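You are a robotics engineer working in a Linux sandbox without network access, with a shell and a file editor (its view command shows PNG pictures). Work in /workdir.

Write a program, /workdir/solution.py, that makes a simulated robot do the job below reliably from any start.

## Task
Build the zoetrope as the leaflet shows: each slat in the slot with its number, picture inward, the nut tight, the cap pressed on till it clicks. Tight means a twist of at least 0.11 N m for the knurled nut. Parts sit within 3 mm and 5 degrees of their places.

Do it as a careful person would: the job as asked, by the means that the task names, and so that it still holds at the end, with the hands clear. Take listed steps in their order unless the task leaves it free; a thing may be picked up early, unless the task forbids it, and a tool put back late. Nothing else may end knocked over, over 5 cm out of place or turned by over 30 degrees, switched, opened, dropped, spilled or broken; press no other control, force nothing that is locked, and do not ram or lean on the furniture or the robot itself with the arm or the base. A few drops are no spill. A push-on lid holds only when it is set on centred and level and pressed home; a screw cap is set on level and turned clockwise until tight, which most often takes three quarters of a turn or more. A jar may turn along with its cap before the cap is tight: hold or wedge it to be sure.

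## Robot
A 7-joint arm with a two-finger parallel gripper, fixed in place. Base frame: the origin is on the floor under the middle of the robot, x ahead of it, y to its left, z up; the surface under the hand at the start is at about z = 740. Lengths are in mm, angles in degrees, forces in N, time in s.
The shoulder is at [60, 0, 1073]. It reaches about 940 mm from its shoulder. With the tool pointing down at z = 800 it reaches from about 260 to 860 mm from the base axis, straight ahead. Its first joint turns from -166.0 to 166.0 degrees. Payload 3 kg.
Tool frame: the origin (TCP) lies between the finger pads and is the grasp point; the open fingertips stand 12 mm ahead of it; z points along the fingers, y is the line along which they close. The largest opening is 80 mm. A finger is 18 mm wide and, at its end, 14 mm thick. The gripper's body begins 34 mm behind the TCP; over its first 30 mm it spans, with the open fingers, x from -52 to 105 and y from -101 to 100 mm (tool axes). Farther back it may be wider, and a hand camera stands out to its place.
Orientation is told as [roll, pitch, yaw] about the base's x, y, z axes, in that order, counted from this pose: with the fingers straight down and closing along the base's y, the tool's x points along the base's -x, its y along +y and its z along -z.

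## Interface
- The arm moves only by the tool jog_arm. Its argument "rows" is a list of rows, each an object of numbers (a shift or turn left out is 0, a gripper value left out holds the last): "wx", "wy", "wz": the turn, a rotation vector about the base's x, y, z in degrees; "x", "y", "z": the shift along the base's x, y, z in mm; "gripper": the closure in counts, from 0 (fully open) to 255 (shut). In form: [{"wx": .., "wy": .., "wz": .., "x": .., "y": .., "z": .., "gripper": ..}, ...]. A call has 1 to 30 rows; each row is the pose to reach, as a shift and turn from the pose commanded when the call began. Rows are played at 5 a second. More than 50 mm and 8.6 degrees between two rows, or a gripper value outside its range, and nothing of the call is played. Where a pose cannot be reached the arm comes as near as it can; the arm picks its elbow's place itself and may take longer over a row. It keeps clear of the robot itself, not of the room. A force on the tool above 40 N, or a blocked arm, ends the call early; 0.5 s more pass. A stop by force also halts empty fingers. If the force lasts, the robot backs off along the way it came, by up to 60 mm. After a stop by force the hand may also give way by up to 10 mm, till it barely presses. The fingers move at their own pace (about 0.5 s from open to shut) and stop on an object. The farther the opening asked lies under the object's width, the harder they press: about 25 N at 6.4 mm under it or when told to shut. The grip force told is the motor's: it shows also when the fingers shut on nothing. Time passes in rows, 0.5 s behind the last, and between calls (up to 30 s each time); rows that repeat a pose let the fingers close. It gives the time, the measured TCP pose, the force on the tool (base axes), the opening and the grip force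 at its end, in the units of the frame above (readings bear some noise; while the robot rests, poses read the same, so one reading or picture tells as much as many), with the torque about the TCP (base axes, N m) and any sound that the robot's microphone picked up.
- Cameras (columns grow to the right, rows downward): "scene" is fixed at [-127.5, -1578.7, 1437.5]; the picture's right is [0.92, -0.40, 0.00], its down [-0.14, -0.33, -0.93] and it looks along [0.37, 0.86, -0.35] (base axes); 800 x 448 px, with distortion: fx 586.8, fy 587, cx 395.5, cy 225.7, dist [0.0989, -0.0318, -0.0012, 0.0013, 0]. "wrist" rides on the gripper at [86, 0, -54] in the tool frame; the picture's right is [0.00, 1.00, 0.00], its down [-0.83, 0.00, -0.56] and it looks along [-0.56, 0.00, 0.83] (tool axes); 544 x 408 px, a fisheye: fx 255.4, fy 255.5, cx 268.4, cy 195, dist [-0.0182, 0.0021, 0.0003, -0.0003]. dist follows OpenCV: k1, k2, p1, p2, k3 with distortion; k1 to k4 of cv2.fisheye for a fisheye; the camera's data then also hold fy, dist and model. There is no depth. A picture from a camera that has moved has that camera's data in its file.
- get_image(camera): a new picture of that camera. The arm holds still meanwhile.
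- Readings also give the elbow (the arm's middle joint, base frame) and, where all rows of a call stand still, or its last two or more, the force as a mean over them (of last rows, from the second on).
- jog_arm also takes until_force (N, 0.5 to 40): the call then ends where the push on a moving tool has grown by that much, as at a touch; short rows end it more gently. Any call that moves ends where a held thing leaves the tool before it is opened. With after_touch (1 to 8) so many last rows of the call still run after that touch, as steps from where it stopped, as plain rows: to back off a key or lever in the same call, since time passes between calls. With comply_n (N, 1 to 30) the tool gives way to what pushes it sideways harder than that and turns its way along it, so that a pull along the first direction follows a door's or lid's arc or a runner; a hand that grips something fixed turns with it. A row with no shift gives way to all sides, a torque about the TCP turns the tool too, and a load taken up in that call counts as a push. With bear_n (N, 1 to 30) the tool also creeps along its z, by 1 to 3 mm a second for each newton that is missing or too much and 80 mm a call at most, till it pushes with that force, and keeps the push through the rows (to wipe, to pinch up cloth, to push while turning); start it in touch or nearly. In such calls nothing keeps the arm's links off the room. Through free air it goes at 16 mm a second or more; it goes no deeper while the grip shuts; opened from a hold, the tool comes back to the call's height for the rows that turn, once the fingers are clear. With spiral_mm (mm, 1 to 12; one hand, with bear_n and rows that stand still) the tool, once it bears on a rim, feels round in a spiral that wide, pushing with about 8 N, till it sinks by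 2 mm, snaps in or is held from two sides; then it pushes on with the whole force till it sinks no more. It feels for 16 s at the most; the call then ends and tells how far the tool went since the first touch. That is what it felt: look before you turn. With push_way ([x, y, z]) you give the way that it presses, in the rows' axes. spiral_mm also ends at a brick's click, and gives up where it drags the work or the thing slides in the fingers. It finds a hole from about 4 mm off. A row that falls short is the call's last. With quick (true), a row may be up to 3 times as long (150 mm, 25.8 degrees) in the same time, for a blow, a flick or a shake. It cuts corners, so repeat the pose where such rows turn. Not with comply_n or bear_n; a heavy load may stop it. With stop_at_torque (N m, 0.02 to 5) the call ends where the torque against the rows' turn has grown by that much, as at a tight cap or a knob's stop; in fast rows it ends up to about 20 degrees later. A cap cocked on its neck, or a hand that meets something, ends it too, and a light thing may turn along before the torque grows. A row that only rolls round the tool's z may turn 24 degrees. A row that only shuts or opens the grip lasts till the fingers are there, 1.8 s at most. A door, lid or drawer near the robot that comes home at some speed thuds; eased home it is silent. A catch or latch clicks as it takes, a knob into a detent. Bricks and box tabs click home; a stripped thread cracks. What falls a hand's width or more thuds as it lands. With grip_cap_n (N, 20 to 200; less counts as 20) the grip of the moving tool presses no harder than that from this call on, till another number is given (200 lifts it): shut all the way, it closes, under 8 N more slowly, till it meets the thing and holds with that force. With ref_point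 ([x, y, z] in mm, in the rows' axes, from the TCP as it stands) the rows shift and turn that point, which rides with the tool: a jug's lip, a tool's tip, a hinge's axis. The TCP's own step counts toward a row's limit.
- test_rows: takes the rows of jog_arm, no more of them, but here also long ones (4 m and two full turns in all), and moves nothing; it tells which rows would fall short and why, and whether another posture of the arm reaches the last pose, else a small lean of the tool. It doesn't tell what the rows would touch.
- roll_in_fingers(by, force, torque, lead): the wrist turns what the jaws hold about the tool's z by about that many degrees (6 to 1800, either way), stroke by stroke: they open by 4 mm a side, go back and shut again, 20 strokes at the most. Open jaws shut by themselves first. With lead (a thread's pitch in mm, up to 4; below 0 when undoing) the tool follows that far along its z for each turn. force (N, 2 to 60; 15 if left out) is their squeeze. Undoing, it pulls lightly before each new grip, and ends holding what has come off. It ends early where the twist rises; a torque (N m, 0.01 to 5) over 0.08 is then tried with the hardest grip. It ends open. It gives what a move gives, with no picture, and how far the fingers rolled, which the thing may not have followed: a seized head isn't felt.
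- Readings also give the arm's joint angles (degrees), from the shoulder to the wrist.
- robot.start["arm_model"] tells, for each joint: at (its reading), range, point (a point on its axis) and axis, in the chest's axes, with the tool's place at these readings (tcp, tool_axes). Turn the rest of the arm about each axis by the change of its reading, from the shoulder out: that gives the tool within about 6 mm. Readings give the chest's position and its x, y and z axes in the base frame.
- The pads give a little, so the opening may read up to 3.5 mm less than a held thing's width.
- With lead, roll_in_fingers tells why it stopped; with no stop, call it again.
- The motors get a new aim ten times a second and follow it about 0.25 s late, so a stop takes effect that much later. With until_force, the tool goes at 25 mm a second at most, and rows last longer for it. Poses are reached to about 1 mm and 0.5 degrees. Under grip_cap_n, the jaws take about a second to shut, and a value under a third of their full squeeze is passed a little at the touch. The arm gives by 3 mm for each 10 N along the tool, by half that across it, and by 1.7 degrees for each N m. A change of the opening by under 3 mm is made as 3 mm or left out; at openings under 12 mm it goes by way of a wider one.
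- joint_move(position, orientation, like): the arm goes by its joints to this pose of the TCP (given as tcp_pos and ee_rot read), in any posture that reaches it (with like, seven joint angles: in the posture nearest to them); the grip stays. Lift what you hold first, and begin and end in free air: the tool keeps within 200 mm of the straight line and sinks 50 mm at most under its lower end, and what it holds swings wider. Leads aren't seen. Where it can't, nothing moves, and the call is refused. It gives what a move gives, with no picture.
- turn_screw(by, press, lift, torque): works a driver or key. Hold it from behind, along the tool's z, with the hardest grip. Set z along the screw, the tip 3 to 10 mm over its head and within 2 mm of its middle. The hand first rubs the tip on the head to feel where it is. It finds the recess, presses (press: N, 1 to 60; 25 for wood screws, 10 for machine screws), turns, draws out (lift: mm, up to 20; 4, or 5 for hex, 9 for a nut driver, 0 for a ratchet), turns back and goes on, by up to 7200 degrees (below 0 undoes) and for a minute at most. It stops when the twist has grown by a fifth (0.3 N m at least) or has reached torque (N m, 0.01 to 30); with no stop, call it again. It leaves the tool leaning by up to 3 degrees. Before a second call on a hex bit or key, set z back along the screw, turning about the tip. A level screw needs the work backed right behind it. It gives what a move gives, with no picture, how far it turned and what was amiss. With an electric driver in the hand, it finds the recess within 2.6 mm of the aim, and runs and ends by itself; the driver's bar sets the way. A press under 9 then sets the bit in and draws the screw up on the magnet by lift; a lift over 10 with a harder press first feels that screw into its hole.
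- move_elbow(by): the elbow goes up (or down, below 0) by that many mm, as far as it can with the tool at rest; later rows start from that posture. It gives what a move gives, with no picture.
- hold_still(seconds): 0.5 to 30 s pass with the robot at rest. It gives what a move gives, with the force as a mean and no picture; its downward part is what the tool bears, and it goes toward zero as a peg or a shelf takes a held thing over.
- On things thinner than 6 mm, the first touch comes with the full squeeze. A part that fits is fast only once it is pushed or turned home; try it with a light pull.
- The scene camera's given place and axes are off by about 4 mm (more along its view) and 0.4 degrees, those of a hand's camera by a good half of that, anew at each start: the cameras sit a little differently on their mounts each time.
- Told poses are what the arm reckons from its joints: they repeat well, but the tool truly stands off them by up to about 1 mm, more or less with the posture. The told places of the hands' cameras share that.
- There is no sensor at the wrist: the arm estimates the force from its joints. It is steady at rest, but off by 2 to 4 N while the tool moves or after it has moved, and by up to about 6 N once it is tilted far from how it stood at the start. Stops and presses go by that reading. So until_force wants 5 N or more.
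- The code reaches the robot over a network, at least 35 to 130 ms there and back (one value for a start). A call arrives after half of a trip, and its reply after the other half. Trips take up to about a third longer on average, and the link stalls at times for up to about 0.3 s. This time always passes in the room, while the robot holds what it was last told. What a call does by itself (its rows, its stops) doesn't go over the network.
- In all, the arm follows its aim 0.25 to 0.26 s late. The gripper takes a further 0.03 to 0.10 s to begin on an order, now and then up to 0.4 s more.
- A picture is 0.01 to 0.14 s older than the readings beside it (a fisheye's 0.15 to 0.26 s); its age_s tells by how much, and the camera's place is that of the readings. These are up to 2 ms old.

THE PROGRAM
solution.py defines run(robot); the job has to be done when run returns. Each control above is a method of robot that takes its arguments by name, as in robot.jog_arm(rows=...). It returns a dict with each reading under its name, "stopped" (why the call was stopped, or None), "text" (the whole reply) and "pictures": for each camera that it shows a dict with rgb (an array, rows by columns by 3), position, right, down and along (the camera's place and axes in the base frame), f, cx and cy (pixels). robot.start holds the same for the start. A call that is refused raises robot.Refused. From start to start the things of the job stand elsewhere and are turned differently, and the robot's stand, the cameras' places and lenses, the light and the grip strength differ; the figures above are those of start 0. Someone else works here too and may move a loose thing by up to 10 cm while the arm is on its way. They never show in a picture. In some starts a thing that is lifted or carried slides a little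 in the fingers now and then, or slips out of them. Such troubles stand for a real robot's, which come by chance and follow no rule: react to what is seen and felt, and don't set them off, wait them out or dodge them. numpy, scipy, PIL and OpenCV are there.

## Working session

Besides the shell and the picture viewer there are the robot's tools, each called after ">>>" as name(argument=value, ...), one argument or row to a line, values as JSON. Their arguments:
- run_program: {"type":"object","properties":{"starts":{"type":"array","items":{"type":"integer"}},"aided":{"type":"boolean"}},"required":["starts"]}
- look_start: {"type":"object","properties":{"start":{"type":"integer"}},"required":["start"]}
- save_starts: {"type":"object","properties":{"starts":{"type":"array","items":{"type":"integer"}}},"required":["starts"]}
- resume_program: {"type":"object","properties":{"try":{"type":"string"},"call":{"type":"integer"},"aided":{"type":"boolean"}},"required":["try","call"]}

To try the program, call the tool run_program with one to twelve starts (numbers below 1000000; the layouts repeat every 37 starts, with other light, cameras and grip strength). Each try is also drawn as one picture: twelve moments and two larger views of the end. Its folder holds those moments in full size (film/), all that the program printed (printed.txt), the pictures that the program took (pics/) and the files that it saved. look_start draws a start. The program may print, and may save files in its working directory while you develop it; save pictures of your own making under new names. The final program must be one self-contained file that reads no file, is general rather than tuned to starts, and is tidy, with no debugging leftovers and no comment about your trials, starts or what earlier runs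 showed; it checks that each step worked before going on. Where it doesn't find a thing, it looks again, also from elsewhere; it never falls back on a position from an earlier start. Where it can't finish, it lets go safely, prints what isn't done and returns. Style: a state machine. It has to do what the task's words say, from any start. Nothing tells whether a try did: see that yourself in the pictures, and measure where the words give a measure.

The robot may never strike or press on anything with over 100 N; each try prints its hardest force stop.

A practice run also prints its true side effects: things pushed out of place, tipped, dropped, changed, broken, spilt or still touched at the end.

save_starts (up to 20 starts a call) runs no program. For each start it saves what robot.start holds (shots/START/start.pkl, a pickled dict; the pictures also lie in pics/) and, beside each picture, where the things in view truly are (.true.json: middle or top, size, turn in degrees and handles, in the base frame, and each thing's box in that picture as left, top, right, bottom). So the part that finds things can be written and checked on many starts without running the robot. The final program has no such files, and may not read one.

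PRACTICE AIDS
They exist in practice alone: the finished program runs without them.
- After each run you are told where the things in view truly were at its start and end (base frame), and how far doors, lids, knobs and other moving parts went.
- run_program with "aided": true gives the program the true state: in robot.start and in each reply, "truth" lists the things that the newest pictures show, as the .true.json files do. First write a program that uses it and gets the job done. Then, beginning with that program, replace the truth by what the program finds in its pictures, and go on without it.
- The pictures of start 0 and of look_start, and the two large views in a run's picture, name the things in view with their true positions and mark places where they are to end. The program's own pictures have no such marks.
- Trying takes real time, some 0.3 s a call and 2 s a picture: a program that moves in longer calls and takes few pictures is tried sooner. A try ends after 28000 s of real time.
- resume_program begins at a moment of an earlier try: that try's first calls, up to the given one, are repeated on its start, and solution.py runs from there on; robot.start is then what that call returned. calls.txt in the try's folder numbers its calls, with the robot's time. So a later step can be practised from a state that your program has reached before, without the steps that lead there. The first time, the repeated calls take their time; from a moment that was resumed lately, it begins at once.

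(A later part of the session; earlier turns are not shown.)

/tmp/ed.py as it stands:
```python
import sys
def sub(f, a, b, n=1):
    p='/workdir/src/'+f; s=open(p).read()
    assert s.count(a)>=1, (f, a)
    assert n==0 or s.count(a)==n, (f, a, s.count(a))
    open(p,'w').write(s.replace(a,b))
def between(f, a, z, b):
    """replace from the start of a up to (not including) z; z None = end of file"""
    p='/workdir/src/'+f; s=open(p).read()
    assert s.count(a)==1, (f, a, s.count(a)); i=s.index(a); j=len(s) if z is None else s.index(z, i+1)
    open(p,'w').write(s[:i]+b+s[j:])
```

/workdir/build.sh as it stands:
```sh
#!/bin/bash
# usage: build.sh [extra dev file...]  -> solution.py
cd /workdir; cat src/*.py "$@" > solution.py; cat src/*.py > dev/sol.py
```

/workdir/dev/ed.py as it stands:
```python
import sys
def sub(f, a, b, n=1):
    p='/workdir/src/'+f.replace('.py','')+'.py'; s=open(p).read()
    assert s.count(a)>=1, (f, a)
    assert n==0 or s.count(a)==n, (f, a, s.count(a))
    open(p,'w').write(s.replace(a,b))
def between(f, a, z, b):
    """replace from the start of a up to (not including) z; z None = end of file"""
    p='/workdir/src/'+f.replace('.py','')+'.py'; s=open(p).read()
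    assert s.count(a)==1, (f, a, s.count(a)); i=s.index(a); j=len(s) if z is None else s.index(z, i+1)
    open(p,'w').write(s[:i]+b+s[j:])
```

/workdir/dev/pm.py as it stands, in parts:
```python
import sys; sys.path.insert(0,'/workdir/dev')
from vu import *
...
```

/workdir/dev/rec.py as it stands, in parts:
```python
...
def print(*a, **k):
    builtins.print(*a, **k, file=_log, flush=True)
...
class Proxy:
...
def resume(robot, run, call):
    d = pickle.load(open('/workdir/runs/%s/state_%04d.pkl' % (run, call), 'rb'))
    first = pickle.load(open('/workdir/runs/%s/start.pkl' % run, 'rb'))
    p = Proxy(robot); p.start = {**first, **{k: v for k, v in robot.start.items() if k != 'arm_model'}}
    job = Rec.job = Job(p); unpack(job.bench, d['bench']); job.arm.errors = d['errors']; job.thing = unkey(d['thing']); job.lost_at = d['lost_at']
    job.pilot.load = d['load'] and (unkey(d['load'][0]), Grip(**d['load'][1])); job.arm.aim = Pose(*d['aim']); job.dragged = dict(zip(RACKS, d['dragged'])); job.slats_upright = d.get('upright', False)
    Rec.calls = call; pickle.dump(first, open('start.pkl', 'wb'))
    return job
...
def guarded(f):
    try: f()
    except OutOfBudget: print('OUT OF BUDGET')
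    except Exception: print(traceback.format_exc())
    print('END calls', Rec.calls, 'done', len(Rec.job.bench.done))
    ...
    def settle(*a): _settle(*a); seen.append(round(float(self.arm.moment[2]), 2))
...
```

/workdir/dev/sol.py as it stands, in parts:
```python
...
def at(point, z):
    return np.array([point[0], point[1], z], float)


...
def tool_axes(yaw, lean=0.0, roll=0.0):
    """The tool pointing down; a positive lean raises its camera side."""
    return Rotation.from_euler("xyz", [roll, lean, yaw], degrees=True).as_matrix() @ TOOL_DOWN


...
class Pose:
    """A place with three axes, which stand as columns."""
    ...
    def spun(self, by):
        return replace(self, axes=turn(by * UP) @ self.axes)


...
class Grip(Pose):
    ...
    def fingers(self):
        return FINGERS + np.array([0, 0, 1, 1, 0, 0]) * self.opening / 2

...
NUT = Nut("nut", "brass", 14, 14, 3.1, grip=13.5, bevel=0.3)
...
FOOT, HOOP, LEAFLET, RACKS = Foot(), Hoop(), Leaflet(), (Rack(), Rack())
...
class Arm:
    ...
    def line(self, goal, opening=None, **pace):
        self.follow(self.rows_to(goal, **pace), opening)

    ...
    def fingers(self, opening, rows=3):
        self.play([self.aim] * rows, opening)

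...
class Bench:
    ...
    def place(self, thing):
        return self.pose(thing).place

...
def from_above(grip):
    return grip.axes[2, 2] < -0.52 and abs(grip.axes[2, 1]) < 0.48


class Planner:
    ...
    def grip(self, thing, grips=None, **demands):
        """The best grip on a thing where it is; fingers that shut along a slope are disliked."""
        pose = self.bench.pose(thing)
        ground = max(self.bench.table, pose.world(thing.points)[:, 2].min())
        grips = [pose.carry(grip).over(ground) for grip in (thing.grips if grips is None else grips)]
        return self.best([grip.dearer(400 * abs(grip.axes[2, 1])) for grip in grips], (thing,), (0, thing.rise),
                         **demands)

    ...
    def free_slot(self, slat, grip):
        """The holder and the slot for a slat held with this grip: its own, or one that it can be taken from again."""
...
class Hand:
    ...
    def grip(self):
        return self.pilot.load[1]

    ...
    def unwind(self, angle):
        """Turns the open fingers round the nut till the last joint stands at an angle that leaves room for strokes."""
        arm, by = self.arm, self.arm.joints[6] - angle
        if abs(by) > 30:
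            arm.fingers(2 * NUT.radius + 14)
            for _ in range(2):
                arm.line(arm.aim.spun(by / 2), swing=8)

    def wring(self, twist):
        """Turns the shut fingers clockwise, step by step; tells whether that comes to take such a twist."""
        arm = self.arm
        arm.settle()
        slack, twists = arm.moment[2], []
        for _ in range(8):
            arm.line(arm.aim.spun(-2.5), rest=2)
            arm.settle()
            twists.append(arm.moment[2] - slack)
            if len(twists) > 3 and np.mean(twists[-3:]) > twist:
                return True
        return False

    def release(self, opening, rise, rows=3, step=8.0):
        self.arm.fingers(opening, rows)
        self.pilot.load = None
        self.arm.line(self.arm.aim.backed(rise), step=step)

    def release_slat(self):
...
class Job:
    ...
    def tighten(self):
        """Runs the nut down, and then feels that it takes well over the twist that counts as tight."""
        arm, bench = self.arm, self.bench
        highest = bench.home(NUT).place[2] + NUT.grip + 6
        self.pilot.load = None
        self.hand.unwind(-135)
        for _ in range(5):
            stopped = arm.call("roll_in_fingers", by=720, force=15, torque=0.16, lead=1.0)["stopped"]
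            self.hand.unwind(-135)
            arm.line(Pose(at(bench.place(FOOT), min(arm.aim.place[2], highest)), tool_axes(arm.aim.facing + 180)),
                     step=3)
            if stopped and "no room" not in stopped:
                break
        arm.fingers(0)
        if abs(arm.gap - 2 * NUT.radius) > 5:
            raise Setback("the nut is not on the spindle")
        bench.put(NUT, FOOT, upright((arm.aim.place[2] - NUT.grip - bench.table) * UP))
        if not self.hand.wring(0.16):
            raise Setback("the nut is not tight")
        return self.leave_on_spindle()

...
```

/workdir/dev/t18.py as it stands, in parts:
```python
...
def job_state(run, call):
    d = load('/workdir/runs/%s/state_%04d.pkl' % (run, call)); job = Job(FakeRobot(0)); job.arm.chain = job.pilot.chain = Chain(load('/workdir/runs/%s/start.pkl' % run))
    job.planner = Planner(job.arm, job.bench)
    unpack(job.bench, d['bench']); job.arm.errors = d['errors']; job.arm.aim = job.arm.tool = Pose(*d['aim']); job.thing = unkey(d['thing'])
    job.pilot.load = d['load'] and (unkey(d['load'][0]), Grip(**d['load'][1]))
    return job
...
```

```bash
cd /workdir; cat > dev/y15.py <<'EOF'


def run(robot):
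    job = resume(robot, '067_start219', 187); arm = job.arm; arm.aim = arm.tool; job.pilot.load = None
    def truth(tag):
        o = robot.get_image(camera='wrist'); t = o.get('truth', [])
        print(tag, [(x['name'], x['centre'], x['yaw']) for x in t if 'nut' in x['name'] or 'foot' in x['name'] or 'disk' in x['name']], 'yaw', arm.reply['ee_rot'], 'q7', arm.joints[6])
    def m():
        arm.settle(); return round(float(arm.moment[2]), 2)
    def trial(tag, by=-10):
        a = m(); arm.fingers(0); b = m(); y0 = arm.reply['ee_rot'][2]
        arm.line(arm.aim.spun(by), swing=2.5, rest=2); c = m(); y1 = arm.reply['ee_rot'][2]; g = arm.gap
        arm.fingers(42); d = m(); y2 = arm.reply['ee_rot'][2]
        print(tag, 'open', a, 'shut', b, 'turned', c, 'released', d, '=> %.2f' % (c - d), 'yaw', y0, y1, y2, 'gap', g)
    def body():
        truth('after roll')
        job.hand.unwind(-135)
        arm.line(Pose(at(job.bench.place(FOOT), arm.aim.place[2]), tool_axes(arm.aim.facing + 180)), step=3)
        truth('unwound')
        for k in range(5):
            trial('first %d' % k); truth('  ')
        arm.fingers(0); arm.line(arm.aim.spun(60), swing=5, rest=2); arm.fingers(42); truth('loosened')
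        arm.line(arm.aim.spun(-60), swing=8)
        for k in range(9):
            trial('loose %d' % k)
            if k % 2 == 0: truth('  ')
    guarded(body)
EOF
./build.sh dev/rec.py dev/y15.py
```

```text
(no output)
```

>>> resume_program(
  try="067_start219",
  call=198,
  aided=true,
)

```text
start 219: the program ran to its end; ended at 559 s after 119 calls; force stops 0; side effects: none; picture: runs/068_start219/film.png
truly, at the start (base frame, mm): iron foot middle [424.0, 433.0, 809.0], turned -99.0 degrees; wooden column middle [100.0, 624.0, 758.0], turned 134.0 degrees; thrust bearing middle [376.0, 654.0, 745.0], turned -134.0 degrees; slotted drum disk middle [197.0, 515.0, 757.0], turned -50.0 degrees; nylon collar middle [302.0, 327.0, 744.0], turned 85.0 degrees; picture slat middle [620.0, 314.0, 794.0], turned -43.0 degrees; picture slat middle [214.0, 727.0, 794.0], turned -45.0 degrees; picture slat middle [696.0, 244.0, 794.0], turned -43.0 degrees; picture slat middle [287.0, 653.0, 794.0], turned -45.0 degrees; picture slat middle [361.0, 580.0, 794.0], turned -45.0 degrees; picture slat middle [773.0, 173.0, 794.0], turned -43.0 degrees; picture slat middle [177.0, 764.0, 794.0], turned -45.0 degrees; picture slat middle [658.0, 279.0, 794.0], turned -43.0 degrees; picture slat middle [324.0, 617.0, 794.0], turned -45.0 degrees; picture slat middle [734.0, 209.0, 794.0], turned -43.0 degrees; picture slat middle [250.0, 690.0, 794.0], turned -45.0 degrees
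truly, at the end (base frame, mm): iron foot middle [425.0, 432.0, 809.0], turned -120.0 degrees; slotted drum disk middle [425.0, 432.0, 825.0], turned -65.0 degrees; nylon collar middle [425.0, 433.0, 846.0], turned 154.0 degrees; picture slat middle [620.0, 314.0, 794.0], turned -43.0 degrees; picture slat middle [214.0, 727.0, 794.0], turned -45.0 degrees; picture slat middle [696.0, 244.0, 794.0], turned -43.0 degrees; picture slat middle [287.0, 653.0, 794.0], turned -45.0 degrees; picture slat middle [361.0, 580.0, 794.0], turned -45.0 degrees; picture slat middle [773.0, 173.0, 794.0], turned -43.0 degrees; picture slat middle [177.0, 764.0, 794.0], turned -45.0 degrees; picture slat middle [658.0, 279.0, 794.0], turned -43.0 degrees; picture slat middle [324.0, 617.0, 794.0], turned -45.0 degrees; picture slat middle [734.0, 209.0, 794.0], turned -43.0 degrees; picture slat middle [250.0, 690.0, 794.0], turned -45.0 degrees; picture slat middle [581.0, 349.0, 794.0], turned -43.0 degrees; rim hoop middle [516.0, 161.0, 747.0], turned -40.0 degrees
```

```bash
cd /workdir; cat runs/068*/log.txt | cut -c1-220
```

```text
after roll [('iron foot', [424.0, 432.0, 809.0], -99.0), ('slotted drum disk', [424.0, 432.0, 825.0], -45.0)] yaw [0.1, 0.1, 72.0] q7 -24.6
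unwound [('iron foot', [424.0, 432.0, 809.0], -99.0), ('slotted drum disk', [424.0, 432.0, 825.0], -45.0)] yaw [0.1, 0.2, -177.6] q7 -126.8
first 0 open -0.05 shut -0.04 turned -0.16 released -0.19 => 0.03 yaw -177.6 172.6 172.6 gap 26.6
   [('iron foot', [424.0, 432.0, 809.0], -99.0), ('slotted drum disk', [424.0, 432.0, 825.0], -45.0)] yaw [0.0, 0.2, 172.6] q7 -117.7
first 1 open -0.16 shut -0.16 turned -0.14 released -0.18 => 0.04 yaw 172.6 162.8 162.2 gap 25.4
   [('iron foot', [424.0, 432.0, 809.0], -99.0), ('slotted drum disk', [424.0, 432.0, 825.0], -45.0)] yaw [0.0, 0.2, 162.2] q7 -108.1
first 2 open -0.18 shut -0.18 turned 0.12 released -0.2 => 0.32 yaw 162.2 153.1 152.6 gap 25.4
   [('iron foot', [424.0, 433.0, 809.0], -100.0), ('slotted drum disk', [424.0, 433.0, 825.0], -46.0)] yaw [0.0, 0.2, 152.6] q7 -98.9
first 3 open -0.19 shut -0.19 turned 0.17 released -0.21 => 0.38 yaw 152.6 143.3 142.3 gap 25.6
   [('iron foot', [424.0, 433.0, 809.0], -109.0), ('slotted drum disk', [424.0, 433.0, 825.0], -54.0)] yaw [0.1, 0.1, 142.3] q7 -89.3
first 4 open -0.23 shut -0.1 turned 0.12 released -0.11 => 0.23 yaw 142.5 133.0 132.5 gap 25.9
   [('iron foot', [424.0, 433.0, 809.0], -117.0), ('slotted drum disk', [424.0, 433.0, 825.0], -62.0)] yaw [0.1, 0.0, 132.5] q7 -80.3
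loosened [('iron foot', [424.0, 433.0, 809.0], -117.0), ('slotted drum disk', [424.0, 433.0, 825.0], -62.0)] yaw [0.0, 0.0, -167.7] q7 -136.1
loose 0 open -0.03 shut -0.03 turned -0.01 released 0.0 => -0.01 yaw 132.7 122.5 122.5 gap 26.9
   [('iron foot', [424.0, 433.0, 809.0], -117.0), ('slotted drum disk', [424.0, 433.0, 825.0], -62.0)] yaw [0.0, -0.3, 122.5] q7 -71.8
loose 1 open -0.01 shut -0.01 turned -0.03 released -0.02 => -0.01 yaw 122.6 112.5 112.4 gap 26.9
loose 2 open -0.03 shut -0.03 turned -0.08 released -0.09 => 0.01 yaw 112.5 102.6 102.6 gap 26.9
   [('iron foot', [424.0, 433.0, 809.0], -117.0), ('slotted drum disk', [424.0, 433.0, 825.0], -62.0)] yaw [0.0, -0.3, 102.6] q7 -53.1
loose 3 open -0.09 shut -0.1 turned -0.07 released -0.14 => 0.07 yaw 102.6 92.9 92.3 gap 26.9
loose 4 open -0.13 shut -0.14 turned 0.19 released -0.04 => 0.23 yaw 92.4 82.9 82.4 gap 27.0
   [('iron foot', [424.0, 433.0, 809.0], -117.0), ('slotted drum disk', [424.0, 433.0, 825.0], -62.0)] yaw [0.0, -0.3, 82.4] q7 -34.0
loose 5 open -0.03 shut -0.02 turned 0.04 released -0.14 => 0.18 yaw 82.4 72.9 72.4 gap 27.2
loose 6 open -0.15 shut -0.13 turned -0.09 released -0.14 => 0.05 yaw 72.4 62.7 62.7 gap 26.9
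   [('iron foot', [424.0, 433.0, 809.0], -117.0), ('slotted drum disk', [424.0, 433.0, 825.0], -62.0)] yaw [0.0, -0.1, 62.7] q7 -15.2
loose 7 open -0.14 shut -0.13 turned -0.31 released -0.15 => -0.16 yaw 62.7 52.4 52.4 gap 25.8
loose 8 open -0.14 shut -0.25 turned 0.19 released -0.11 => 0.30 yaw 52.1 43.0 42.5 gap 25.4
   [('iron foot', [425.0, 432.0, 809.0], -120.0), ('slotted drum disk', [425.0, 432.0, 825.0], -65.0)] yaw [0.0, -0.2, 42.5] q7 3.0
END calls 293 done 4
```

```bash
cd /workdir; cd dev; cat > t62.py <<'EOF'
from t18 import *
job=job_state('067_start210',462); thing,grip=job.pilot.load
print(grip.axes[2], grip.place, from_above(grip))
print(job.planner.free_slot(thing,grip))
import builtins
def from_above(grip): return grip.axes[2,2]<-0.43 and abs(grip.axes[2,1])<0.48
import off; off.from_above=from_above
print(job.planner.free_slot(thing,grip))
EOF
timeout 300 python3 t62.py; grep -n "from_above" ../src/*.py
```

```text
[-0.86 -0.   -0.51] [14.58  0.12 71.66] False
None
(<off.Disk object at 0x7faf49a4d2b0>, Pose(place=array([  0. , -87.9,   6.2]), axes=array([[-0.,  1.,  0.],
       [-1., -0.,  0.],
       [ 0.,  0.,  1.]])))
../src/80_plan.py:6:def from_above(grip):
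../src/80_plan.py:21:        grips = [grip.dearer(angle_between(self.arm.aim.axes, grip.axes) / 60) for grip in grips if from_above(grip)]
../src/80_plan.py:62:        return self.suited_grip(slat, filter(from_above, slat.grips), self.free_slot)
../src/80_plan.py:116:            if not from_above(way) or way.place[2] < 2 + box_depth(HAND, way.axes):
../src/80_plan.py:175:        grips = [grip for grip in thing.grips if from_above(pose.carry(grip))]
```

```bash
cd /workdir; cat > /tmp/e.py <<'EOF'
import sys; sys.path.insert(0,'/workdir/dev')
from ed import *
between('85_hand', '    def wring(self, twist):', '    def release(self', '''    def wring(self, twist):
        """Turns the nut on, a little with each grip; tells whether that takes such a twist.

        The twist is told by how the reading drops as the fingers open, since the reading itself drifts.
        """
        arm = self.arm
        for _ in range(8):
            arm.fingers(0)
            arm.line(arm.aim.spun(-8), swing=2.5, rest=2)
            arm.settle()
            strained = arm.moment[2]
            arm.fingers(2 * NUT.radius + 14)
            arm.settle()
            if strained - arm.moment[2] > twist:
                return True
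        return False

''')
sub('80_plan', 'grip.axes[2, 2] < -0.52', 'grip.axes[2, 2] < -0.42')
sub('90_job', 'wring(0.16)', 'wring(0.17)')
EOF
python3 /tmp/e.py; cat dev/y6.py
```

```text
def run(robot):
    """Dev: the whole job with deliberate drops."""
    Rec.skip, Rec.budget = True, 2200
    job = fresh(robot); arm = job.arm
    rng = np.random.default_rng(int(abs(robot.start['tcp_pos'][0] * 70 + robot.start['tcp_pos'][1] * 30)) + 1)
    doomed = {STACK[rng.integers(6)], *(SLATS[i] for i in rng.choice(12, 4, replace=False))}
    travel = Pilot.travel
    def dropping(self, goal):
        if self.load and self.load[0] in doomed:
            thing, grip = self.load; doomed.discard(thing)
            up, stops, down = self._route(goal)
            if rng.random() < 0.5:
                arm.follow(up[1:max(2, int(len(up) * rng.uniform(0.3, 1)) + 1)])
            else:
                arm.follow(up[1:]); q = stops[0] + (stops[1] - stops[0]) * rng.uniform(0.1, 0.8)
                arm.swing_to(self.chain.forward(q)[0], q)
            arm.fingers(grip.width + 12); arm.fingers(0)
            raise Setback('DROPPED %s at %s' % (thing.name, arm.tool.place.round()))
        return travel(self, goal)
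    Pilot.travel = dropping
    guarded(job.run)
```

```bash
cd /workdir; sed -i 's/rng.choice(12, 4, replace=False)/rng.choice(12, 3, replace=False)/' dev/y6.py; ./build.sh dev/rec.py dev/y6.py; python3 -c "import ast;ast.parse(open('solution.py').read())"
```

```text
(no output)
```

>>> run_program(
  starts=[222,223,224,225,226,227,228,229,230,231,232,233],
  aided=true,
)

```text
start 222: the program ran to its end; ended at 2268 s after 1347 calls; force stops 0; side effects: none; picture: runs/069_start222/film.png
truly, at the start (base frame, mm): iron foot middle [463.0, 12.0, 809.0], turned 15.0 degrees; wooden column middle [498.0, 369.0, 758.0], turned -89.0 degrees; thrust bearing middle [677.0, 202.0, 745.0], turned 76.0 degrees; slotted drum disk middle [396.0, 229.0, 757.0], turned -88.0 degrees; nylon collar middle [635.0, -464.0, 744.0], turned -85.0 degrees; picture slat middle [554.0, -214.0, 794.0], turned -84.0 degrees; picture slat middle [565.0, 363.0, 794.0], turned -90.0 degrees; picture slat middle [565.0, -317.0, 794.0], turned -84.0 degrees; picture slat middle [565.0, 259.0, 794.0], turned -90.0 degrees; picture slat middle [565.0, 155.0, 794.0], turned -90.0 degrees; picture slat middle [575.0, -421.0, 794.0], turned -84.0 degrees; picture slat middle [565.0, 415.0, 794.0], turned -90.0 degrees; picture slat middle [559.0, -266.0, 794.0], turned -84.0 degrees; picture slat middle [565.0, 207.0, 794.0], turned -90.0 degrees; picture slat middle [570.0, -369.0, 794.0], turned -84.0 degrees; picture slat middle [565.0, 311.0, 794.0], turned -90.0 degrees
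truly, at the end (base frame, mm): iron foot middle [462.0, 12.0, 809.0], turned 15.0 degrees; wooden column middle [462.0, 12.0, 780.0], turned -45.0 degrees; slotted drum disk middle [462.0, 12.0, 825.0], turned -90.0 degrees; nylon collar middle [462.0, 12.0, 846.0], turned -156.0 degrees; picture slat middle [550.0, 13.0, 862.0], turned -90.0 degrees; picture slat middle [607.0, -18.0, 742.0], turned -51.0 degrees; picture slat middle [506.0, -64.0, 862.0], turned -150.0 degrees; picture slat middle [463.0, -76.0, 862.0], turned -180.0 degrees; picture slat middle [419.0, -65.0, 862.0], turned 150.0 degrees; picture slat middle [386.0, -33.0, 862.0], turned 120.0 degrees; picture slat middle [374.0, 11.0, 862.0], turned 90.0 degrees; picture slat middle [386.0, 56.0, 862.0], turned 60.0 degrees; picture slat middle [418.0, 88.0, 862.0], turned 30.0 degrees; picture slat middle [461.0, 100.0, 862.0], turned 0.0 degrees; picture slat middle [506.0, 89.0, 862.0], turned -30.0 degrees; picture slat middle [538.0, 56.0, 862.0], turned -60.0 degrees

start 223: the program ran to its end; ended at 1000 s after 510 calls; force stops 0; side effects: none; picture: runs/069_start223/film.png
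truly, at the start (base frame, mm): iron foot middle [521.0, 531.0, 809.0], turned -23.0 degrees; wooden column middle [111.0, 690.0, 758.0], turned -171.0 degrees; thrust bearing middle [144.0, 753.0, 745.0], turned 97.0 degrees; slotted drum disk middle [250.0, 571.0, 757.0], turned -46.0 degrees; nylon collar middle [572.0, 408.0, 744.0], turned -16.0 degrees; picture slat middle [690.0, 385.0, 794.0], turned -46.0 degrees; picture slat middle [271.0, 800.0, 794.0], turned -36.0 degrees; picture slat middle [763.0, 311.0, 794.0], turned -46.0 degrees; picture slat middle [355.0, 739.0, 794.0], turned -36.0 degrees; picture slat middle [439.0, 677.0, 794.0], turned -36.0 degrees; picture slat middle [835.0, 236.0, 794.0], turned -46.0 degrees; picture slat middle [230.0, 831.0, 794.0], turned -36.0 degrees; picture slat middle [726.0, 348.0, 794.0], turned -46.0 degrees; picture slat middle [397.0, 708.0, 794.0], turned -36.0 degrees; picture slat middle [799.0, 273.0, 794.0], turned -46.0 degrees; picture slat middle [313.0, 770.0, 794.0], turned -36.0 degrees
truly, at the end (base frame, mm): iron foot middle [521.0, 531.0, 809.0], turned -23.0 degrees; slotted drum disk middle [521.0, 530.0, 825.0], turned -45.0 degrees; nylon collar middle [521.0, 531.0, 846.0], turned -166.0 degrees; picture slat middle [690.0, 385.0, 794.0], turned -46.0 degrees; picture slat middle [271.0, 800.0, 794.0], turned -36.0 degrees; picture slat middle [763.0, 311.0, 794.0], turned -46.0 degrees; picture slat middle [355.0, 739.0, 794.0], turned -36.0 degrees; picture slat middle [439.0, 677.0, 794.0], turned -36.0 degrees; picture slat middle [835.0, 236.0, 794.0], turned -46.0 degrees; picture slat middle [230.0, 831.0, 794.0], turned -36.0 degrees; picture slat middle [726.0, 348.0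, 794.0], turned -46.0 degrees; picture slat middle [397.0, 708.0, 794.0], turned -36.0 degrees; picture slat middle [799.0, 273.0, 794.0], turned -46.0 degrees; picture slat middle [313.0, 770.0, 794.0], turned -36.0 degrees; picture slat middle [654.0, 423.0, 794.0], turned -46.0 degrees; rim hoop middle [574.0, 195.0, 747.0], turned 41.0 degrees

start 224: the program ran to its end; ended at 2164 s after 1279 calls; force stops 0; side effects: none; picture: runs/069_start224/film.png
truly, at the start (base frame, mm): iron foot middle [480.0, 50.0, 809.0], turned -90.0 degrees; wooden column middle [392.0, 553.0, 758.0], turned -172.0 degrees; thrust bearing middle [352.0, 435.0, 745.0], turned 73.0 degrees; slotted drum disk middle [417.0, 283.0, 757.0], turned 180.0 degrees; nylon collar middle [401.0, -423.0, 744.0], turned 161.0 degrees; picture slat middle [544.0, -190.0, 794.0], turned -91.0 degrees; picture slat middle [587.0, 397.0, 794.0], turned -93.0 degrees; picture slat middle [542.0, -294.0, 794.0], turned -91.0 degrees; picture slat middle [582.0, 293.0, 794.0], turned -93.0 degrees; picture slat middle [576.0, 189.0, 794.0], turned -93.0 degrees; picture slat middle [540.0, -398.0, 794.0], turned -91.0 degrees; picture slat middle [590.0, 449.0, 794.0], turned -93.0 degrees; picture slat middle [543.0, -242.0, 794.0], turned -91.0 degrees; picture slat middle [579.0, 241.0, 794.0], turned -93.0 degrees; picture slat middle [541.0, -346.0, 794.0], turned -91.0 degrees; picture slat middle [584.0, 345.0, 794.0], turned -93.0 degrees
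truly, at the end (base frame, mm): iron foot middle [479.0, 50.0, 809.0], turned -94.0 degrees; slotted drum disk middle [479.0, 49.0, 825.0], turned 178.0 degrees; nylon collar middle [479.0, 50.0, 846.0], turned 158.0 degrees; picture slat middle [476.0, -38.0, 862.0], turned 178.0 degrees; picture slat middle [433.0, -25.0, 862.0], turned 148.0 degrees; picture slat middle [401.0, 9.0, 862.0], turned 118.0 degrees; picture slat middle [391.0, 53.0, 862.0], turned 88.0 degrees; picture slat middle [405.0, 96.0, 862.0], turned 58.0 degrees; picture slat middle [438.0, 127.0, 862.0], turned 28.0 degrees; picture slat middle [482.0, 137.0, 862.0], turned -2.0 degrees; picture slat middle [526.0, 124.0, 862.0], turned -32.0 degrees; picture slat middle [554.0, 2.0, 862.0], turned -123.0 degrees; picture slat middle [577.0, -33.0, 742.0], turned -89.0 degrees; rim hoop middle [478.0, 49.0, 907.0], turned 28.0 degrees; knurled nut middle [479.0, 50.0, 859.0], turned -109.0 degrees; spindle cap middle [479.0, 50.0, 877.0], turned 174.0 degrees

start 225: the program ran to its end; ended at 2222 s after 1358 calls; force stops 0; side effects: none; picture: runs/069_start225/film.png
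truly, at the start (base frame, mm): iron foot middle [353.0, 324.0, 809.0], turned -40.0 degrees; wooden column middle [195.0, 778.0, 758.0], turned -88.0 degrees; thrust bearing middle [364.0, 786.0, 745.0], turned -52.0 degrees; slotted drum disk middle [193.0, 495.0, 757.0], turned -57.0 degrees; nylon collar middle [872.0, 162.0, 744.0], turned -121.0 degrees; picture slat middle [648.0, 290.0, 794.0], turned -43.0 degrees; picture slat middle [278.0, 642.0, 794.0], turned -45.0 degrees; picture slat middle [723.0, 218.0, 794.0], turned -43.0 degrees; picture slat middle [352.0, 569.0, 794.0], turned -45.0 degrees; picture slat middle [426.0, 496.0, 794.0], turned -45.0 degrees; picture slat middle [799.0, 147.0, 794.0], turned -43.0 degrees; picture slat middle [241.0, 678.0, 794.0], turned -45.0 degrees; picture slat middle [686.0, 254.0, 794.0], turned -43.0 degrees; picture slat middle [389.0, 532.0, 794.0], turned -45.0 degrees; picture slat middle [761.0, 183.0, 794.0], turned -43.0 degrees; picture slat middle [315.0, 605.0, 794.0], turned -45.0 degrees
truly, at the end (base frame, mm): iron foot middle [353.0, 324.0, 809.0], turned -40.0 degrees; slotted drum disk middle [353.0, 324.0, 825.0], turned -61.0 degrees; nylon collar middle [353.0, 324.0, 846.0], turned 149.0 degrees; picture slat middle [431.0, 367.0, 862.0], turned -61.0 degrees; picture slat middle [441.0, 323.0, 862.0], turned -91.0 degrees; picture slat middle [429.0, 279.0, 862.0], turned -121.0 degrees; picture slat middle [396.0, 247.0, 862.0], turned -151.0 degrees; picture slat middle [352.0, 236.0, 862.0], turned 179.0 degrees; picture slat middle [308.0, 249.0, 862.0], turned 149.0 degrees; picture slat middle [276.0, 282.0, 862.0], turned 119.0 degrees; picture slat middle [265.0,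 326.0, 862.0], turned 89.0 degrees; picture slat middle [278.0, 370.0, 862.0], turned 59.0 degrees; picture slat middle [311.0, 401.0, 862.0], turned 29.0 degrees; picture slat middle [355.0, 412.0, 862.0], turned -1.0 degrees; picture slat middle [399.0, 400.0, 862.0], turned -31.0 degrees; rim hoop middle [354.0, 324.0, 907.0], turned 151.0 degrees

start 226: the program ran to its end; ended at 2331 s after 1467 calls; force stops 0; side effects: none; picture: runs/069_start226/film.png
truly, at the start (base frame, mm): iron foot middle [178.0, 470.0, 809.0], turned -151.0 degrees; wooden column middle [-50.0, 750.0, 758.0], turned -15.0 degrees; thrust bearing middle [86.0, 380.0, 745.0], turned 71.0 degrees; slotted drum disk middle [11.0, 612.0, 757.0], turned -45.0 degrees; nylon collar middle [666.0, 318.0, 744.0], turned 159.0 degrees; picture slat middle [393.0, 456.0, 794.0], turned -47.0 degrees; picture slat middle [60.0, 821.0, 794.0], turned -39.0 degrees; picture slat middle [464.0, 380.0, 794.0], turned -47.0 degrees; picture slat middle [141.0, 756.0, 794.0], turned -39.0 degrees; picture slat middle [221.0, 690.0, 794.0], turned -39.0 degrees; picture slat middle [535.0, 304.0, 794.0], turned -47.0 degrees; picture slat middle [19.0, 854.0, 794.0], turned -39.0 degrees; picture slat middle [428.0, 418.0, 794.0], turned -47.0 degrees; picture slat middle [181.0, 723.0, 794.0], turned -39.0 degrees; picture slat middle [499.0, 342.0, 794.0], turned -47.0 degrees; picture slat middle [100.0, 789.0, 794.0], turned -39.0 degrees
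truly, at the end (base frame, mm): iron foot middle [178.0, 470.0, 809.0], turned -151.0 degrees; slotted drum disk middle [178.0, 470.0, 825.0], turned -26.0 degrees; nylon collar middle [178.0, 470.0, 846.0], turned 121.0 degrees; picture slat middle [217.0, 549.0, 862.0], turned -26.0 degrees; picture slat middle [251.0, 520.0, 862.0], turned -56.0 degrees; picture slat middle [265.0, 476.0, 862.0], turned -86.0 degrees; picture slat middle [257.0, 431.0, 862.0], turned -116.0 degrees; picture slat middle [227.0, 397.0, 862.0], turned -146.0 degrees; picture slat middle [183.0, 382.0, 862.0], turned -176.0 degrees; picture slat middle [139.0, 391.0, 862.0], turned 154.0 degrees; picture slat middle [105.0, 421.0, 862.0], turned 124.0 degrees; picture slat middle [90.0, 464.0, 862.0], turned 94.0 degrees; picture slat middle [99.0, 509.0, 862.0], turned 64.0 degrees; picture slat middle [129.0, 543.0, 862.0], turned 34.0 degrees; picture slat middle [172.0, 558.0, 862.0], turned 4.0 degrees; rim hoop middle [179.0, 470.0, 907.0], turned -112.0 degrees

start 227: the program ran to its end; ended at 2660 s after 1607 calls; force stops 0; side effects: none; picture: runs/069_start227/film.png
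truly, at the start (base frame, mm): iron foot middle [357.0, 440.0, 809.0], turned 38.0 degrees; wooden column middle [70.0, 754.0, 758.0], turned -118.0 degrees; thrust bearing middle [256.0, 816.0, 745.0], turned -31.0 degrees; slotted drum disk middle [139.0, 549.0, 757.0], turned -41.0 degrees; nylon collar middle [687.0, 72.0, 744.0], turned -171.0 degrees; picture slat middle [579.0, 376.0, 794.0], turned -44.0 degrees; picture slat middle [187.0, 748.0, 794.0], turned -45.0 degrees; picture slat middle [653.0, 303.0, 794.0], turned -44.0 degrees; picture slat middle [261.0, 674.0, 794.0], turned -45.0 degrees; picture slat middle [334.0, 600.0, 794.0], turned -45.0 degrees; picture slat middle [728.0, 231.0, 794.0], turned -44.0 degrees; picture slat middle [150.0, 785.0, 794.0], turned -45.0 degrees; picture slat middle [616.0, 340.0, 794.0], turned -44.0 degrees; picture slat middle [297.0, 637.0, 794.0], turned -45.0 degrees; picture slat middle [690.0, 267.0, 794.0], turned -44.0 degrees; picture slat middle [224.0, 711.0, 794.0], turned -45.0 degrees
truly, at the end (base frame, mm): iron foot middle [357.0, 441.0, 809.0], turned 34.0 degrees; slotted drum disk middle [357.0, 441.0, 825.0], turned -49.0 degrees; nylon collar middle [357.0, 441.0, 846.0], turned 80.0 degrees; picture slat middle [423.0, 499.0, 862.0], turned -49.0 degrees; picture slat middle [443.0, 458.0, 862.0], turned -79.0 degrees; picture slat middle [373.0, 355.0, 862.0], turned -169.0 degrees; picture slat middle [328.0, 358.0, 862.0], turned 161.0 degrees; picture slat middle [291.0, 383.0, 862.0], turned 131.0 degrees; picture slat middle [270.0, 424.0, 862.0], turned 101.0 degrees; picture slat middle [273.0, 469.0, 862.0], turned 71.0 degrees; picture slat middle [298.0, 508.0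, 862.0], turned 41.0 degrees; picture slat middle [340.0, 528.0, 862.0], turned 11.0 degrees; picture slat middle [385.0, 525.0, 862.0], turned -19.0 degrees; rim hoop middle [356.0, 442.0, 907.0], turned 125.0 degrees; knurled nut middle [357.0, 441.0, 859.0], turned -96.0 degrees; spindle cap middle [357.0, 441.0, 877.0], turned -24.0 degrees

start 228: the program ran to its end; ended at 3974 s after 2200 calls; force stops 1, the hardest at 40 N; side effects: none; picture: runs/069_start228/film.png
truly, at the start (base frame, mm): iron foot middle [458.0, 329.0, 809.0], turned -72.0 degrees; wooden column middle [194.0, 668.0, 758.0], turned -25.0 degrees; thrust bearing middle [99.0, 664.0, 745.0], turned 142.0 degrees; slotted drum disk middle [255.0, 486.0, 757.0], turned -38.0 degrees; nylon collar middle [830.0, -19.0, 744.0], turned -118.0 degrees; picture slat middle [626.0, 366.0, 794.0], turned -40.0 degrees; picture slat middle [392.0, 649.0, 794.0], turned -55.0 degrees; picture slat middle [705.0, 299.0, 794.0], turned -40.0 degrees; picture slat middle [451.0, 563.0, 794.0], turned -55.0 degrees; picture slat middle [511.0, 478.0, 794.0], turned -55.0 degrees; picture slat middle [785.0, 233.0, 794.0], turned -40.0 degrees; picture slat middle [363.0, 691.0, 794.0], turned -55.0 degrees; picture slat middle [666.0, 333.0, 794.0], turned -40.0 degrees; picture slat middle [481.0, 520.0, 794.0], turned -55.0 degrees; picture slat middle [745.0, 266.0, 794.0], turned -40.0 degrees; picture slat middle [422.0, 606.0, 794.0], turned -55.0 degrees
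truly, at the end (base frame, mm): iron foot middle [458.0, 328.0, 809.0], turned -72.0 degrees; wooden column middle [458.0, 328.0, 780.0], turned 96.0 degrees; slotted drum disk middle [458.0, 328.0, 825.0], turned -43.0 degrees; picture slat middle [621.0, 301.0, 753.0], turned -106.0 degrees; picture slat middle [542.0, 353.0, 862.0], turned -74.0 degrees; picture slat middle [543.0, 307.0, 862.0], turned -104.0 degrees; picture slat middle [521.0, 267.0, 862.0], turned -134.0 degrees; picture slat middle [542.0, 538.0, 742.0], turned 180.0 degrees; picture slat middle [437.0, 242.0, 862.0], turned 166.0 degrees; picture slat middle [313.0, 726.0, 794.0], turned -58.0 degrees; picture slat middle [373.0, 302.0, 862.0], turned 106.0 degrees; picture slat middle [482.0, 246.0, 862.0], turned -163.0 degrees; picture slat middle [394.0, 388.0, 862.0], turned 47.0 degrees; picture slat middle [400.0, 266.0, 862.0], turned 137.0 degrees; picture slat middle [372.0, 348.0, 862.0], turned 76.0 degrees; rim hoop middle [606.0, 146.0, 747.0], turned -46.0 degrees

start 229: the program ran to its end; ended at 2531 s after 1499 calls; force stops 4, the hardest at 41 N; side effects: none; picture: runs/069_start229/film.png
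truly, at the start (base frame, mm): iron foot middle [562.0, 466.0, 809.0], turned -42.0 degrees; wooden column middle [137.0, 790.0, 758.0], turned -93.0 degrees; slotted drum disk middle [211.0, 519.0, 757.0], turned -40.0 degrees; nylon collar middle [612.0, 45.0, 744.0], turned 120.0 degrees; picture slat middle [682.0, 298.0, 794.0], turned -36.0 degrees; picture slat middle [284.0, 686.0, 794.0], turned -42.0 degrees; picture slat middle [766.0, 237.0, 794.0], turned -36.0 degrees; picture slat middle [361.0, 616.0, 794.0], turned -42.0 degrees; picture slat middle [439.0, 547.0, 794.0], turned -42.0 degrees; picture slat middle [851.0, 176.0, 794.0], turned -36.0 degrees; picture slat middle [245.0, 720.0, 794.0], turned -42.0 degrees; picture slat middle [724.0, 268.0, 794.0], turned -36.0 degrees; picture slat middle [400.0, 582.0, 794.0], turned -42.0 degrees; picture slat middle [808.0, 207.0, 794.0], turned -36.0 degrees; picture slat middle [322.0, 651.0, 794.0], turned -42.0 degrees; picture slat middle [640.0, 329.0, 794.0], turned -36.0 degrees
truly, at the end (base frame, mm): iron foot middle [561.0, 465.0, 809.0], turned -44.0 degrees; slotted drum disk middle [561.0, 466.0, 825.0], turned -44.0 degrees; nylon collar middle [561.0, 466.0, 846.0], turned 63.0 degrees; picture slat middle [622.0, 529.0, 862.0], turned -44.0 degrees; picture slat middle [642.0, 490.0, 862.0], turned -74.0 degrees; picture slat middle [650.0, 444.0, 862.0], turned -104.0 degrees; picture slat middle [622.0, 407.0, 862.0], turned -134.0 degrees; picture slat middle [653.0, 359.0, 760.0], turned 104.0 degrees; picture slat middle [741.0, 398.0, 760.0], turned -40.0 degrees; picture slat middle [498.0, 400.0, 862.0], turned 136.0 degrees; picture slat middle [528.0, 439.0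, 822.0], turned 54.0 degrees; picture slat middle [479.0, 486.0, 862.0], turned 76.0 degrees; picture slat middle [500.0, 524.0, 862.0], turned 46.0 degrees; picture slat middle [537.0, 549.0, 862.0], turned 16.0 degrees; picture slat middle [581.0, 548.0, 862.0], turned -14.0 degrees; rim hoop middle [482.0, 161.0, 747.0], turned 59.0 degrees

start 230: the program ran to its end; ended at 1891 s after 1199 calls; force stops 1, the hardest at 40 N; side effects: none; picture: runs/069_start230/film.png
truly, at the start (base frame, mm): iron foot middle [376.0, 419.0, 809.0], turned 114.0 degrees; wooden column middle [246.0, 739.0, 758.0], turned 68.0 degrees; thrust bearing middle [-59.0, 710.0, 745.0], turned -67.0 degrees; slotted drum disk middle [84.0, 493.0, 757.0], turned -45.0 degrees; picture slat middle [580.0, 329.0, 794.0], turned -39.0 degrees; picture slat middle [134.0, 735.0, 794.0], turned -51.0 degrees; picture slat middle [661.0, 264.0, 794.0], turned -39.0 degrees; picture slat middle [200.0, 653.0, 794.0], turned -51.0 degrees; picture slat middle [265.0, 572.0, 794.0], turned -51.0 degrees; picture slat middle [742.0, 199.0, 794.0], turned -39.0 degrees; picture slat middle [102.0, 775.0, 794.0], turned -51.0 degrees; picture slat middle [621.0, 297.0, 794.0], turned -39.0 degrees; picture slat middle [232.0, 613.0, 794.0], turned -51.0 degrees; picture slat middle [702.0, 231.0, 794.0], turned -39.0 degrees; picture slat middle [167.0, 694.0, 794.0], turned -51.0 degrees; picture slat middle [539.0, 362.0, 794.0], turned -39.0 degrees
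truly, at the end (base frame, mm): iron foot middle [376.0, 419.0, 809.0], turned 114.0 degrees; slotted drum disk middle [376.0, 419.0, 825.0], turned -44.0 degrees; nylon collar middle [376.0, 419.0, 846.0], turned 88.0 degrees; picture slat middle [437.0, 482.0, 862.0], turned -44.0 degrees; picture slat middle [460.0, 443.0, 862.0], turned -74.0 degrees; picture slat middle [461.0, 397.0, 862.0], turned -104.0 degrees; picture slat middle [399.0, 334.0, 862.0], turned -164.0 degrees; picture slat middle [353.0, 333.0, 862.0], turned 166.0 degrees; picture slat middle [314.0, 356.0, 862.0], turned 135.0 degrees; picture slat middle [291.0, 395.0, 862.0], turned 105.0 degrees; picture slat middle [290.0, 440.0, 862.0], turned 75.0 degrees; picture slat middle [313.0, 481.0, 862.0], turned 46.0 degrees; picture slat middle [352.0, 504.0, 862.0], turned 16.0 degrees; picture slat middle [397.0, 504.0, 862.0], turned -15.0 degrees; rim hoop middle [375.0, 419.0, 907.0], turned 45.0 degrees; knurled nut middle [376.0, 419.0, 859.0], turned -116.0 degrees

start 231: the program ran to its end; ended at 2927 s after 1740 calls; force stops 0; side effects: none; picture: runs/069_start231/film.png
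truly, at the start (base frame, mm): iron foot middle [436.0, 422.0, 809.0], turned -51.0 degrees; wooden column middle [-6.0, 646.0, 758.0], turned -36.0 degrees; thrust bearing middle [118.0, 690.0, 745.0], turned 112.0 degrees; slotted drum disk middle [227.0, 545.0, 757.0], turned 75.0 degrees; nylon collar middle [711.0, 84.0, 744.0], turned -135.0 degrees; picture slat middle [617.0, 440.0, 794.0], turned -43.0 degrees; picture slat middle [259.0, 799.0, 794.0], turned -45.0 degrees; picture slat middle [693.0, 369.0, 794.0], turned -43.0 degrees; picture slat middle [332.0, 726.0, 794.0], turned -45.0 degrees; picture slat middle [405.0, 652.0, 794.0], turned -45.0 degrees; picture slat middle [768.0, 297.0, 794.0], turned -43.0 degrees; picture slat middle [222.0, 836.0, 794.0], turned -45.0 degrees; picture slat middle [655.0, 404.0, 794.0], turned -43.0 degrees; picture slat middle [369.0, 689.0, 794.0], turned -45.0 degrees; picture slat middle [730.0, 333.0, 794.0], turned -43.0 degrees; picture slat middle [295.0, 762.0, 794.0], turned -45.0 degrees
truly, at the end (base frame, mm): iron foot middle [436.0, 422.0, 809.0], turned -51.0 degrees; slotted drum disk middle [435.0, 422.0, 825.0], turned 92.0 degrees; nylon collar middle [435.0, 422.0, 846.0], turned -148.0 degrees; picture slat middle [347.0, 419.0, 862.0], turned 92.0 degrees; picture slat middle [358.0, 463.0, 862.0], turned 62.0 degrees; picture slat middle [389.0, 497.0, 862.0], turned 32.0 degrees; picture slat middle [432.0, 510.0, 862.0], turned 2.0 degrees; picture slat middle [477.0, 500.0, 862.0], turned -28.0 degrees; picture slat middle [510.0, 469.0, 862.0], turned -58.0 degrees; picture slat middle [523.0, 426.0, 862.0], turned -88.0 degrees; picture slat middle [513.0, 381.0, 862.0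], turned -118.0 degrees; picture slat middle [482.0, 348.0, 862.0], turned -148.0 degrees; picture slat middle [439.0, 334.0, 862.0], turned -178.0 degrees; picture slat middle [394.0, 345.0, 862.0], turned 152.0 degrees; picture slat middle [361.0, 376.0, 862.0], turned 122.0 degrees; rim hoop middle [436.0, 422.0, 907.0], turned -69.0 degrees

start 232: the program ran to its end; ended at 933 s after 500 calls; force stops 0; side effects: none; picture: runs/069_start232/film.png
truly, at the start (base frame, mm): iron foot middle [295.0, 403.0, 809.0], turned -26.0 degrees; wooden column middle [-37.0, 661.0, 758.0], turned -160.0 degrees; slotted drum disk middle [143.0, 553.0, 757.0], turned -46.0 degrees; nylon collar middle [523.0, 35.0, 744.0], turned -53.0 degrees; picture slat middle [580.0, 345.0, 794.0], turned -37.0 degrees; picture slat middle [191.0, 767.0, 794.0], turned -52.0 degrees; picture slat middle [663.0, 283.0, 794.0], turned -37.0 degrees; picture slat middle [255.0, 685.0, 794.0], turned -52.0 degrees; picture slat middle [319.0, 603.0, 794.0], turned -52.0 degrees; picture slat middle [746.0, 220.0, 794.0], turned -37.0 degrees; picture slat middle [159.0, 808.0, 794.0], turned -52.0 degrees; picture slat middle [621.0, 314.0, 794.0], turned -37.0 degrees; picture slat middle [287.0, 644.0, 794.0], turned -52.0 degrees; picture slat middle [704.0, 251.0, 794.0], turned -37.0 degrees; picture slat middle [223.0, 726.0, 794.0], turned -52.0 degrees; picture slat middle [538.0, 377.0, 794.0], turned -37.0 degrees
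truly, at the end (base frame, mm): iron foot middle [295.0, 403.0, 809.0], turned -27.0 degrees; slotted drum disk middle [295.0, 404.0, 825.0], turned -45.0 degrees; nylon collar middle [295.0, 403.0, 846.0], turned -53.0 degrees; picture slat middle [580.0, 345.0, 794.0], turned -37.0 degrees; picture slat middle [191.0, 767.0, 794.0], turned -52.0 degrees; picture slat middle [663.0, 283.0, 794.0], turned -37.0 degrees; picture slat middle [255.0, 685.0, 794.0], turned -52.0 degrees; picture slat middle [319.0, 603.0, 794.0], turned -52.0 degrees; picture slat middle [746.0, 220.0, 794.0], turned -37.0 degrees; picture slat middle [159.0, 808.0, 794.0], turned -52.0 degrees; picture slat middle [621.0, 314.0, 794.0], turned -37.0 degrees; picture slat middle [287.0, 644.0, 794.0], turned -52.0 degrees; picture slat middle [704.0, 251.0, 794.0], turned -37.0 degrees; picture slat middle [223.0, 726.0, 794.0], turned -52.0 degrees; picture slat middle [538.0, 377.0, 794.0], turned -37.0 degrees; rim hoop middle [442.0, 234.0, 747.0], turned 124.0 degrees

start 233: the program ran to its end; ended at 329 s after 227 calls; force stops 0; side effects: none; picture: runs/069_start233/film.png
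truly, at the start (base frame, mm): iron foot middle [459.0, 259.0, 809.0], turned -55.0 degrees; wooden column middle [130.0, 492.0, 758.0], turned 174.0 degrees; slotted drum disk middle [275.0, 399.0, 757.0], turned -152.0 degrees; nylon collar middle [740.0, 38.0, 744.0], turned 159.0 degrees; picture slat middle [643.0, 290.0, 794.0], turned -48.0 degrees; picture slat middle [296.0, 642.0, 794.0], turned -37.0 degrees; picture slat middle [712.0, 212.0, 794.0], turned -48.0 degrees; picture slat middle [379.0, 579.0, 794.0], turned -37.0 degrees; picture slat middle [463.0, 517.0, 794.0], turned -37.0 degrees; picture slat middle [782.0, 135.0, 794.0], turned -48.0 degrees; picture slat middle [254.0, 673.0, 794.0], turned -37.0 degrees; picture slat middle [678.0, 251.0, 794.0], turned -48.0 degrees; picture slat middle [421.0, 548.0, 794.0], turned -37.0 degrees; picture slat middle [747.0, 173.0, 794.0], turned -48.0 degrees; picture slat middle [338.0, 611.0, 794.0], turned -37.0 degrees; picture slat middle [609.0, 329.0, 794.0], turned -48.0 degrees
truly, at the end (base frame, mm): slotted drum disk middle [417.0, 305.0, 829.0], turned -146.0 degrees; picture slat middle [296.0, 642.0, 794.0], turned -37.0 degrees; picture slat middle [379.0, 579.0, 794.0], turned -37.0 degrees; picture slat middle [463.0, 517.0, 794.0], turned -37.0 degrees; picture slat middle [254.0, 673.0, 794.0], turned -37.0 degrees; picture slat middle [421.0, 548.0, 794.0], turned -37.0 degrees; picture slat middle [338.0, 611.0, 794.0], turned -37.0 degrees; picture slat middle [609.0, 329.0, 794.0], turned -48.0 degrees; rim hoop middle [577.0, 77.0, 747.0], turned -45.0 degrees
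```

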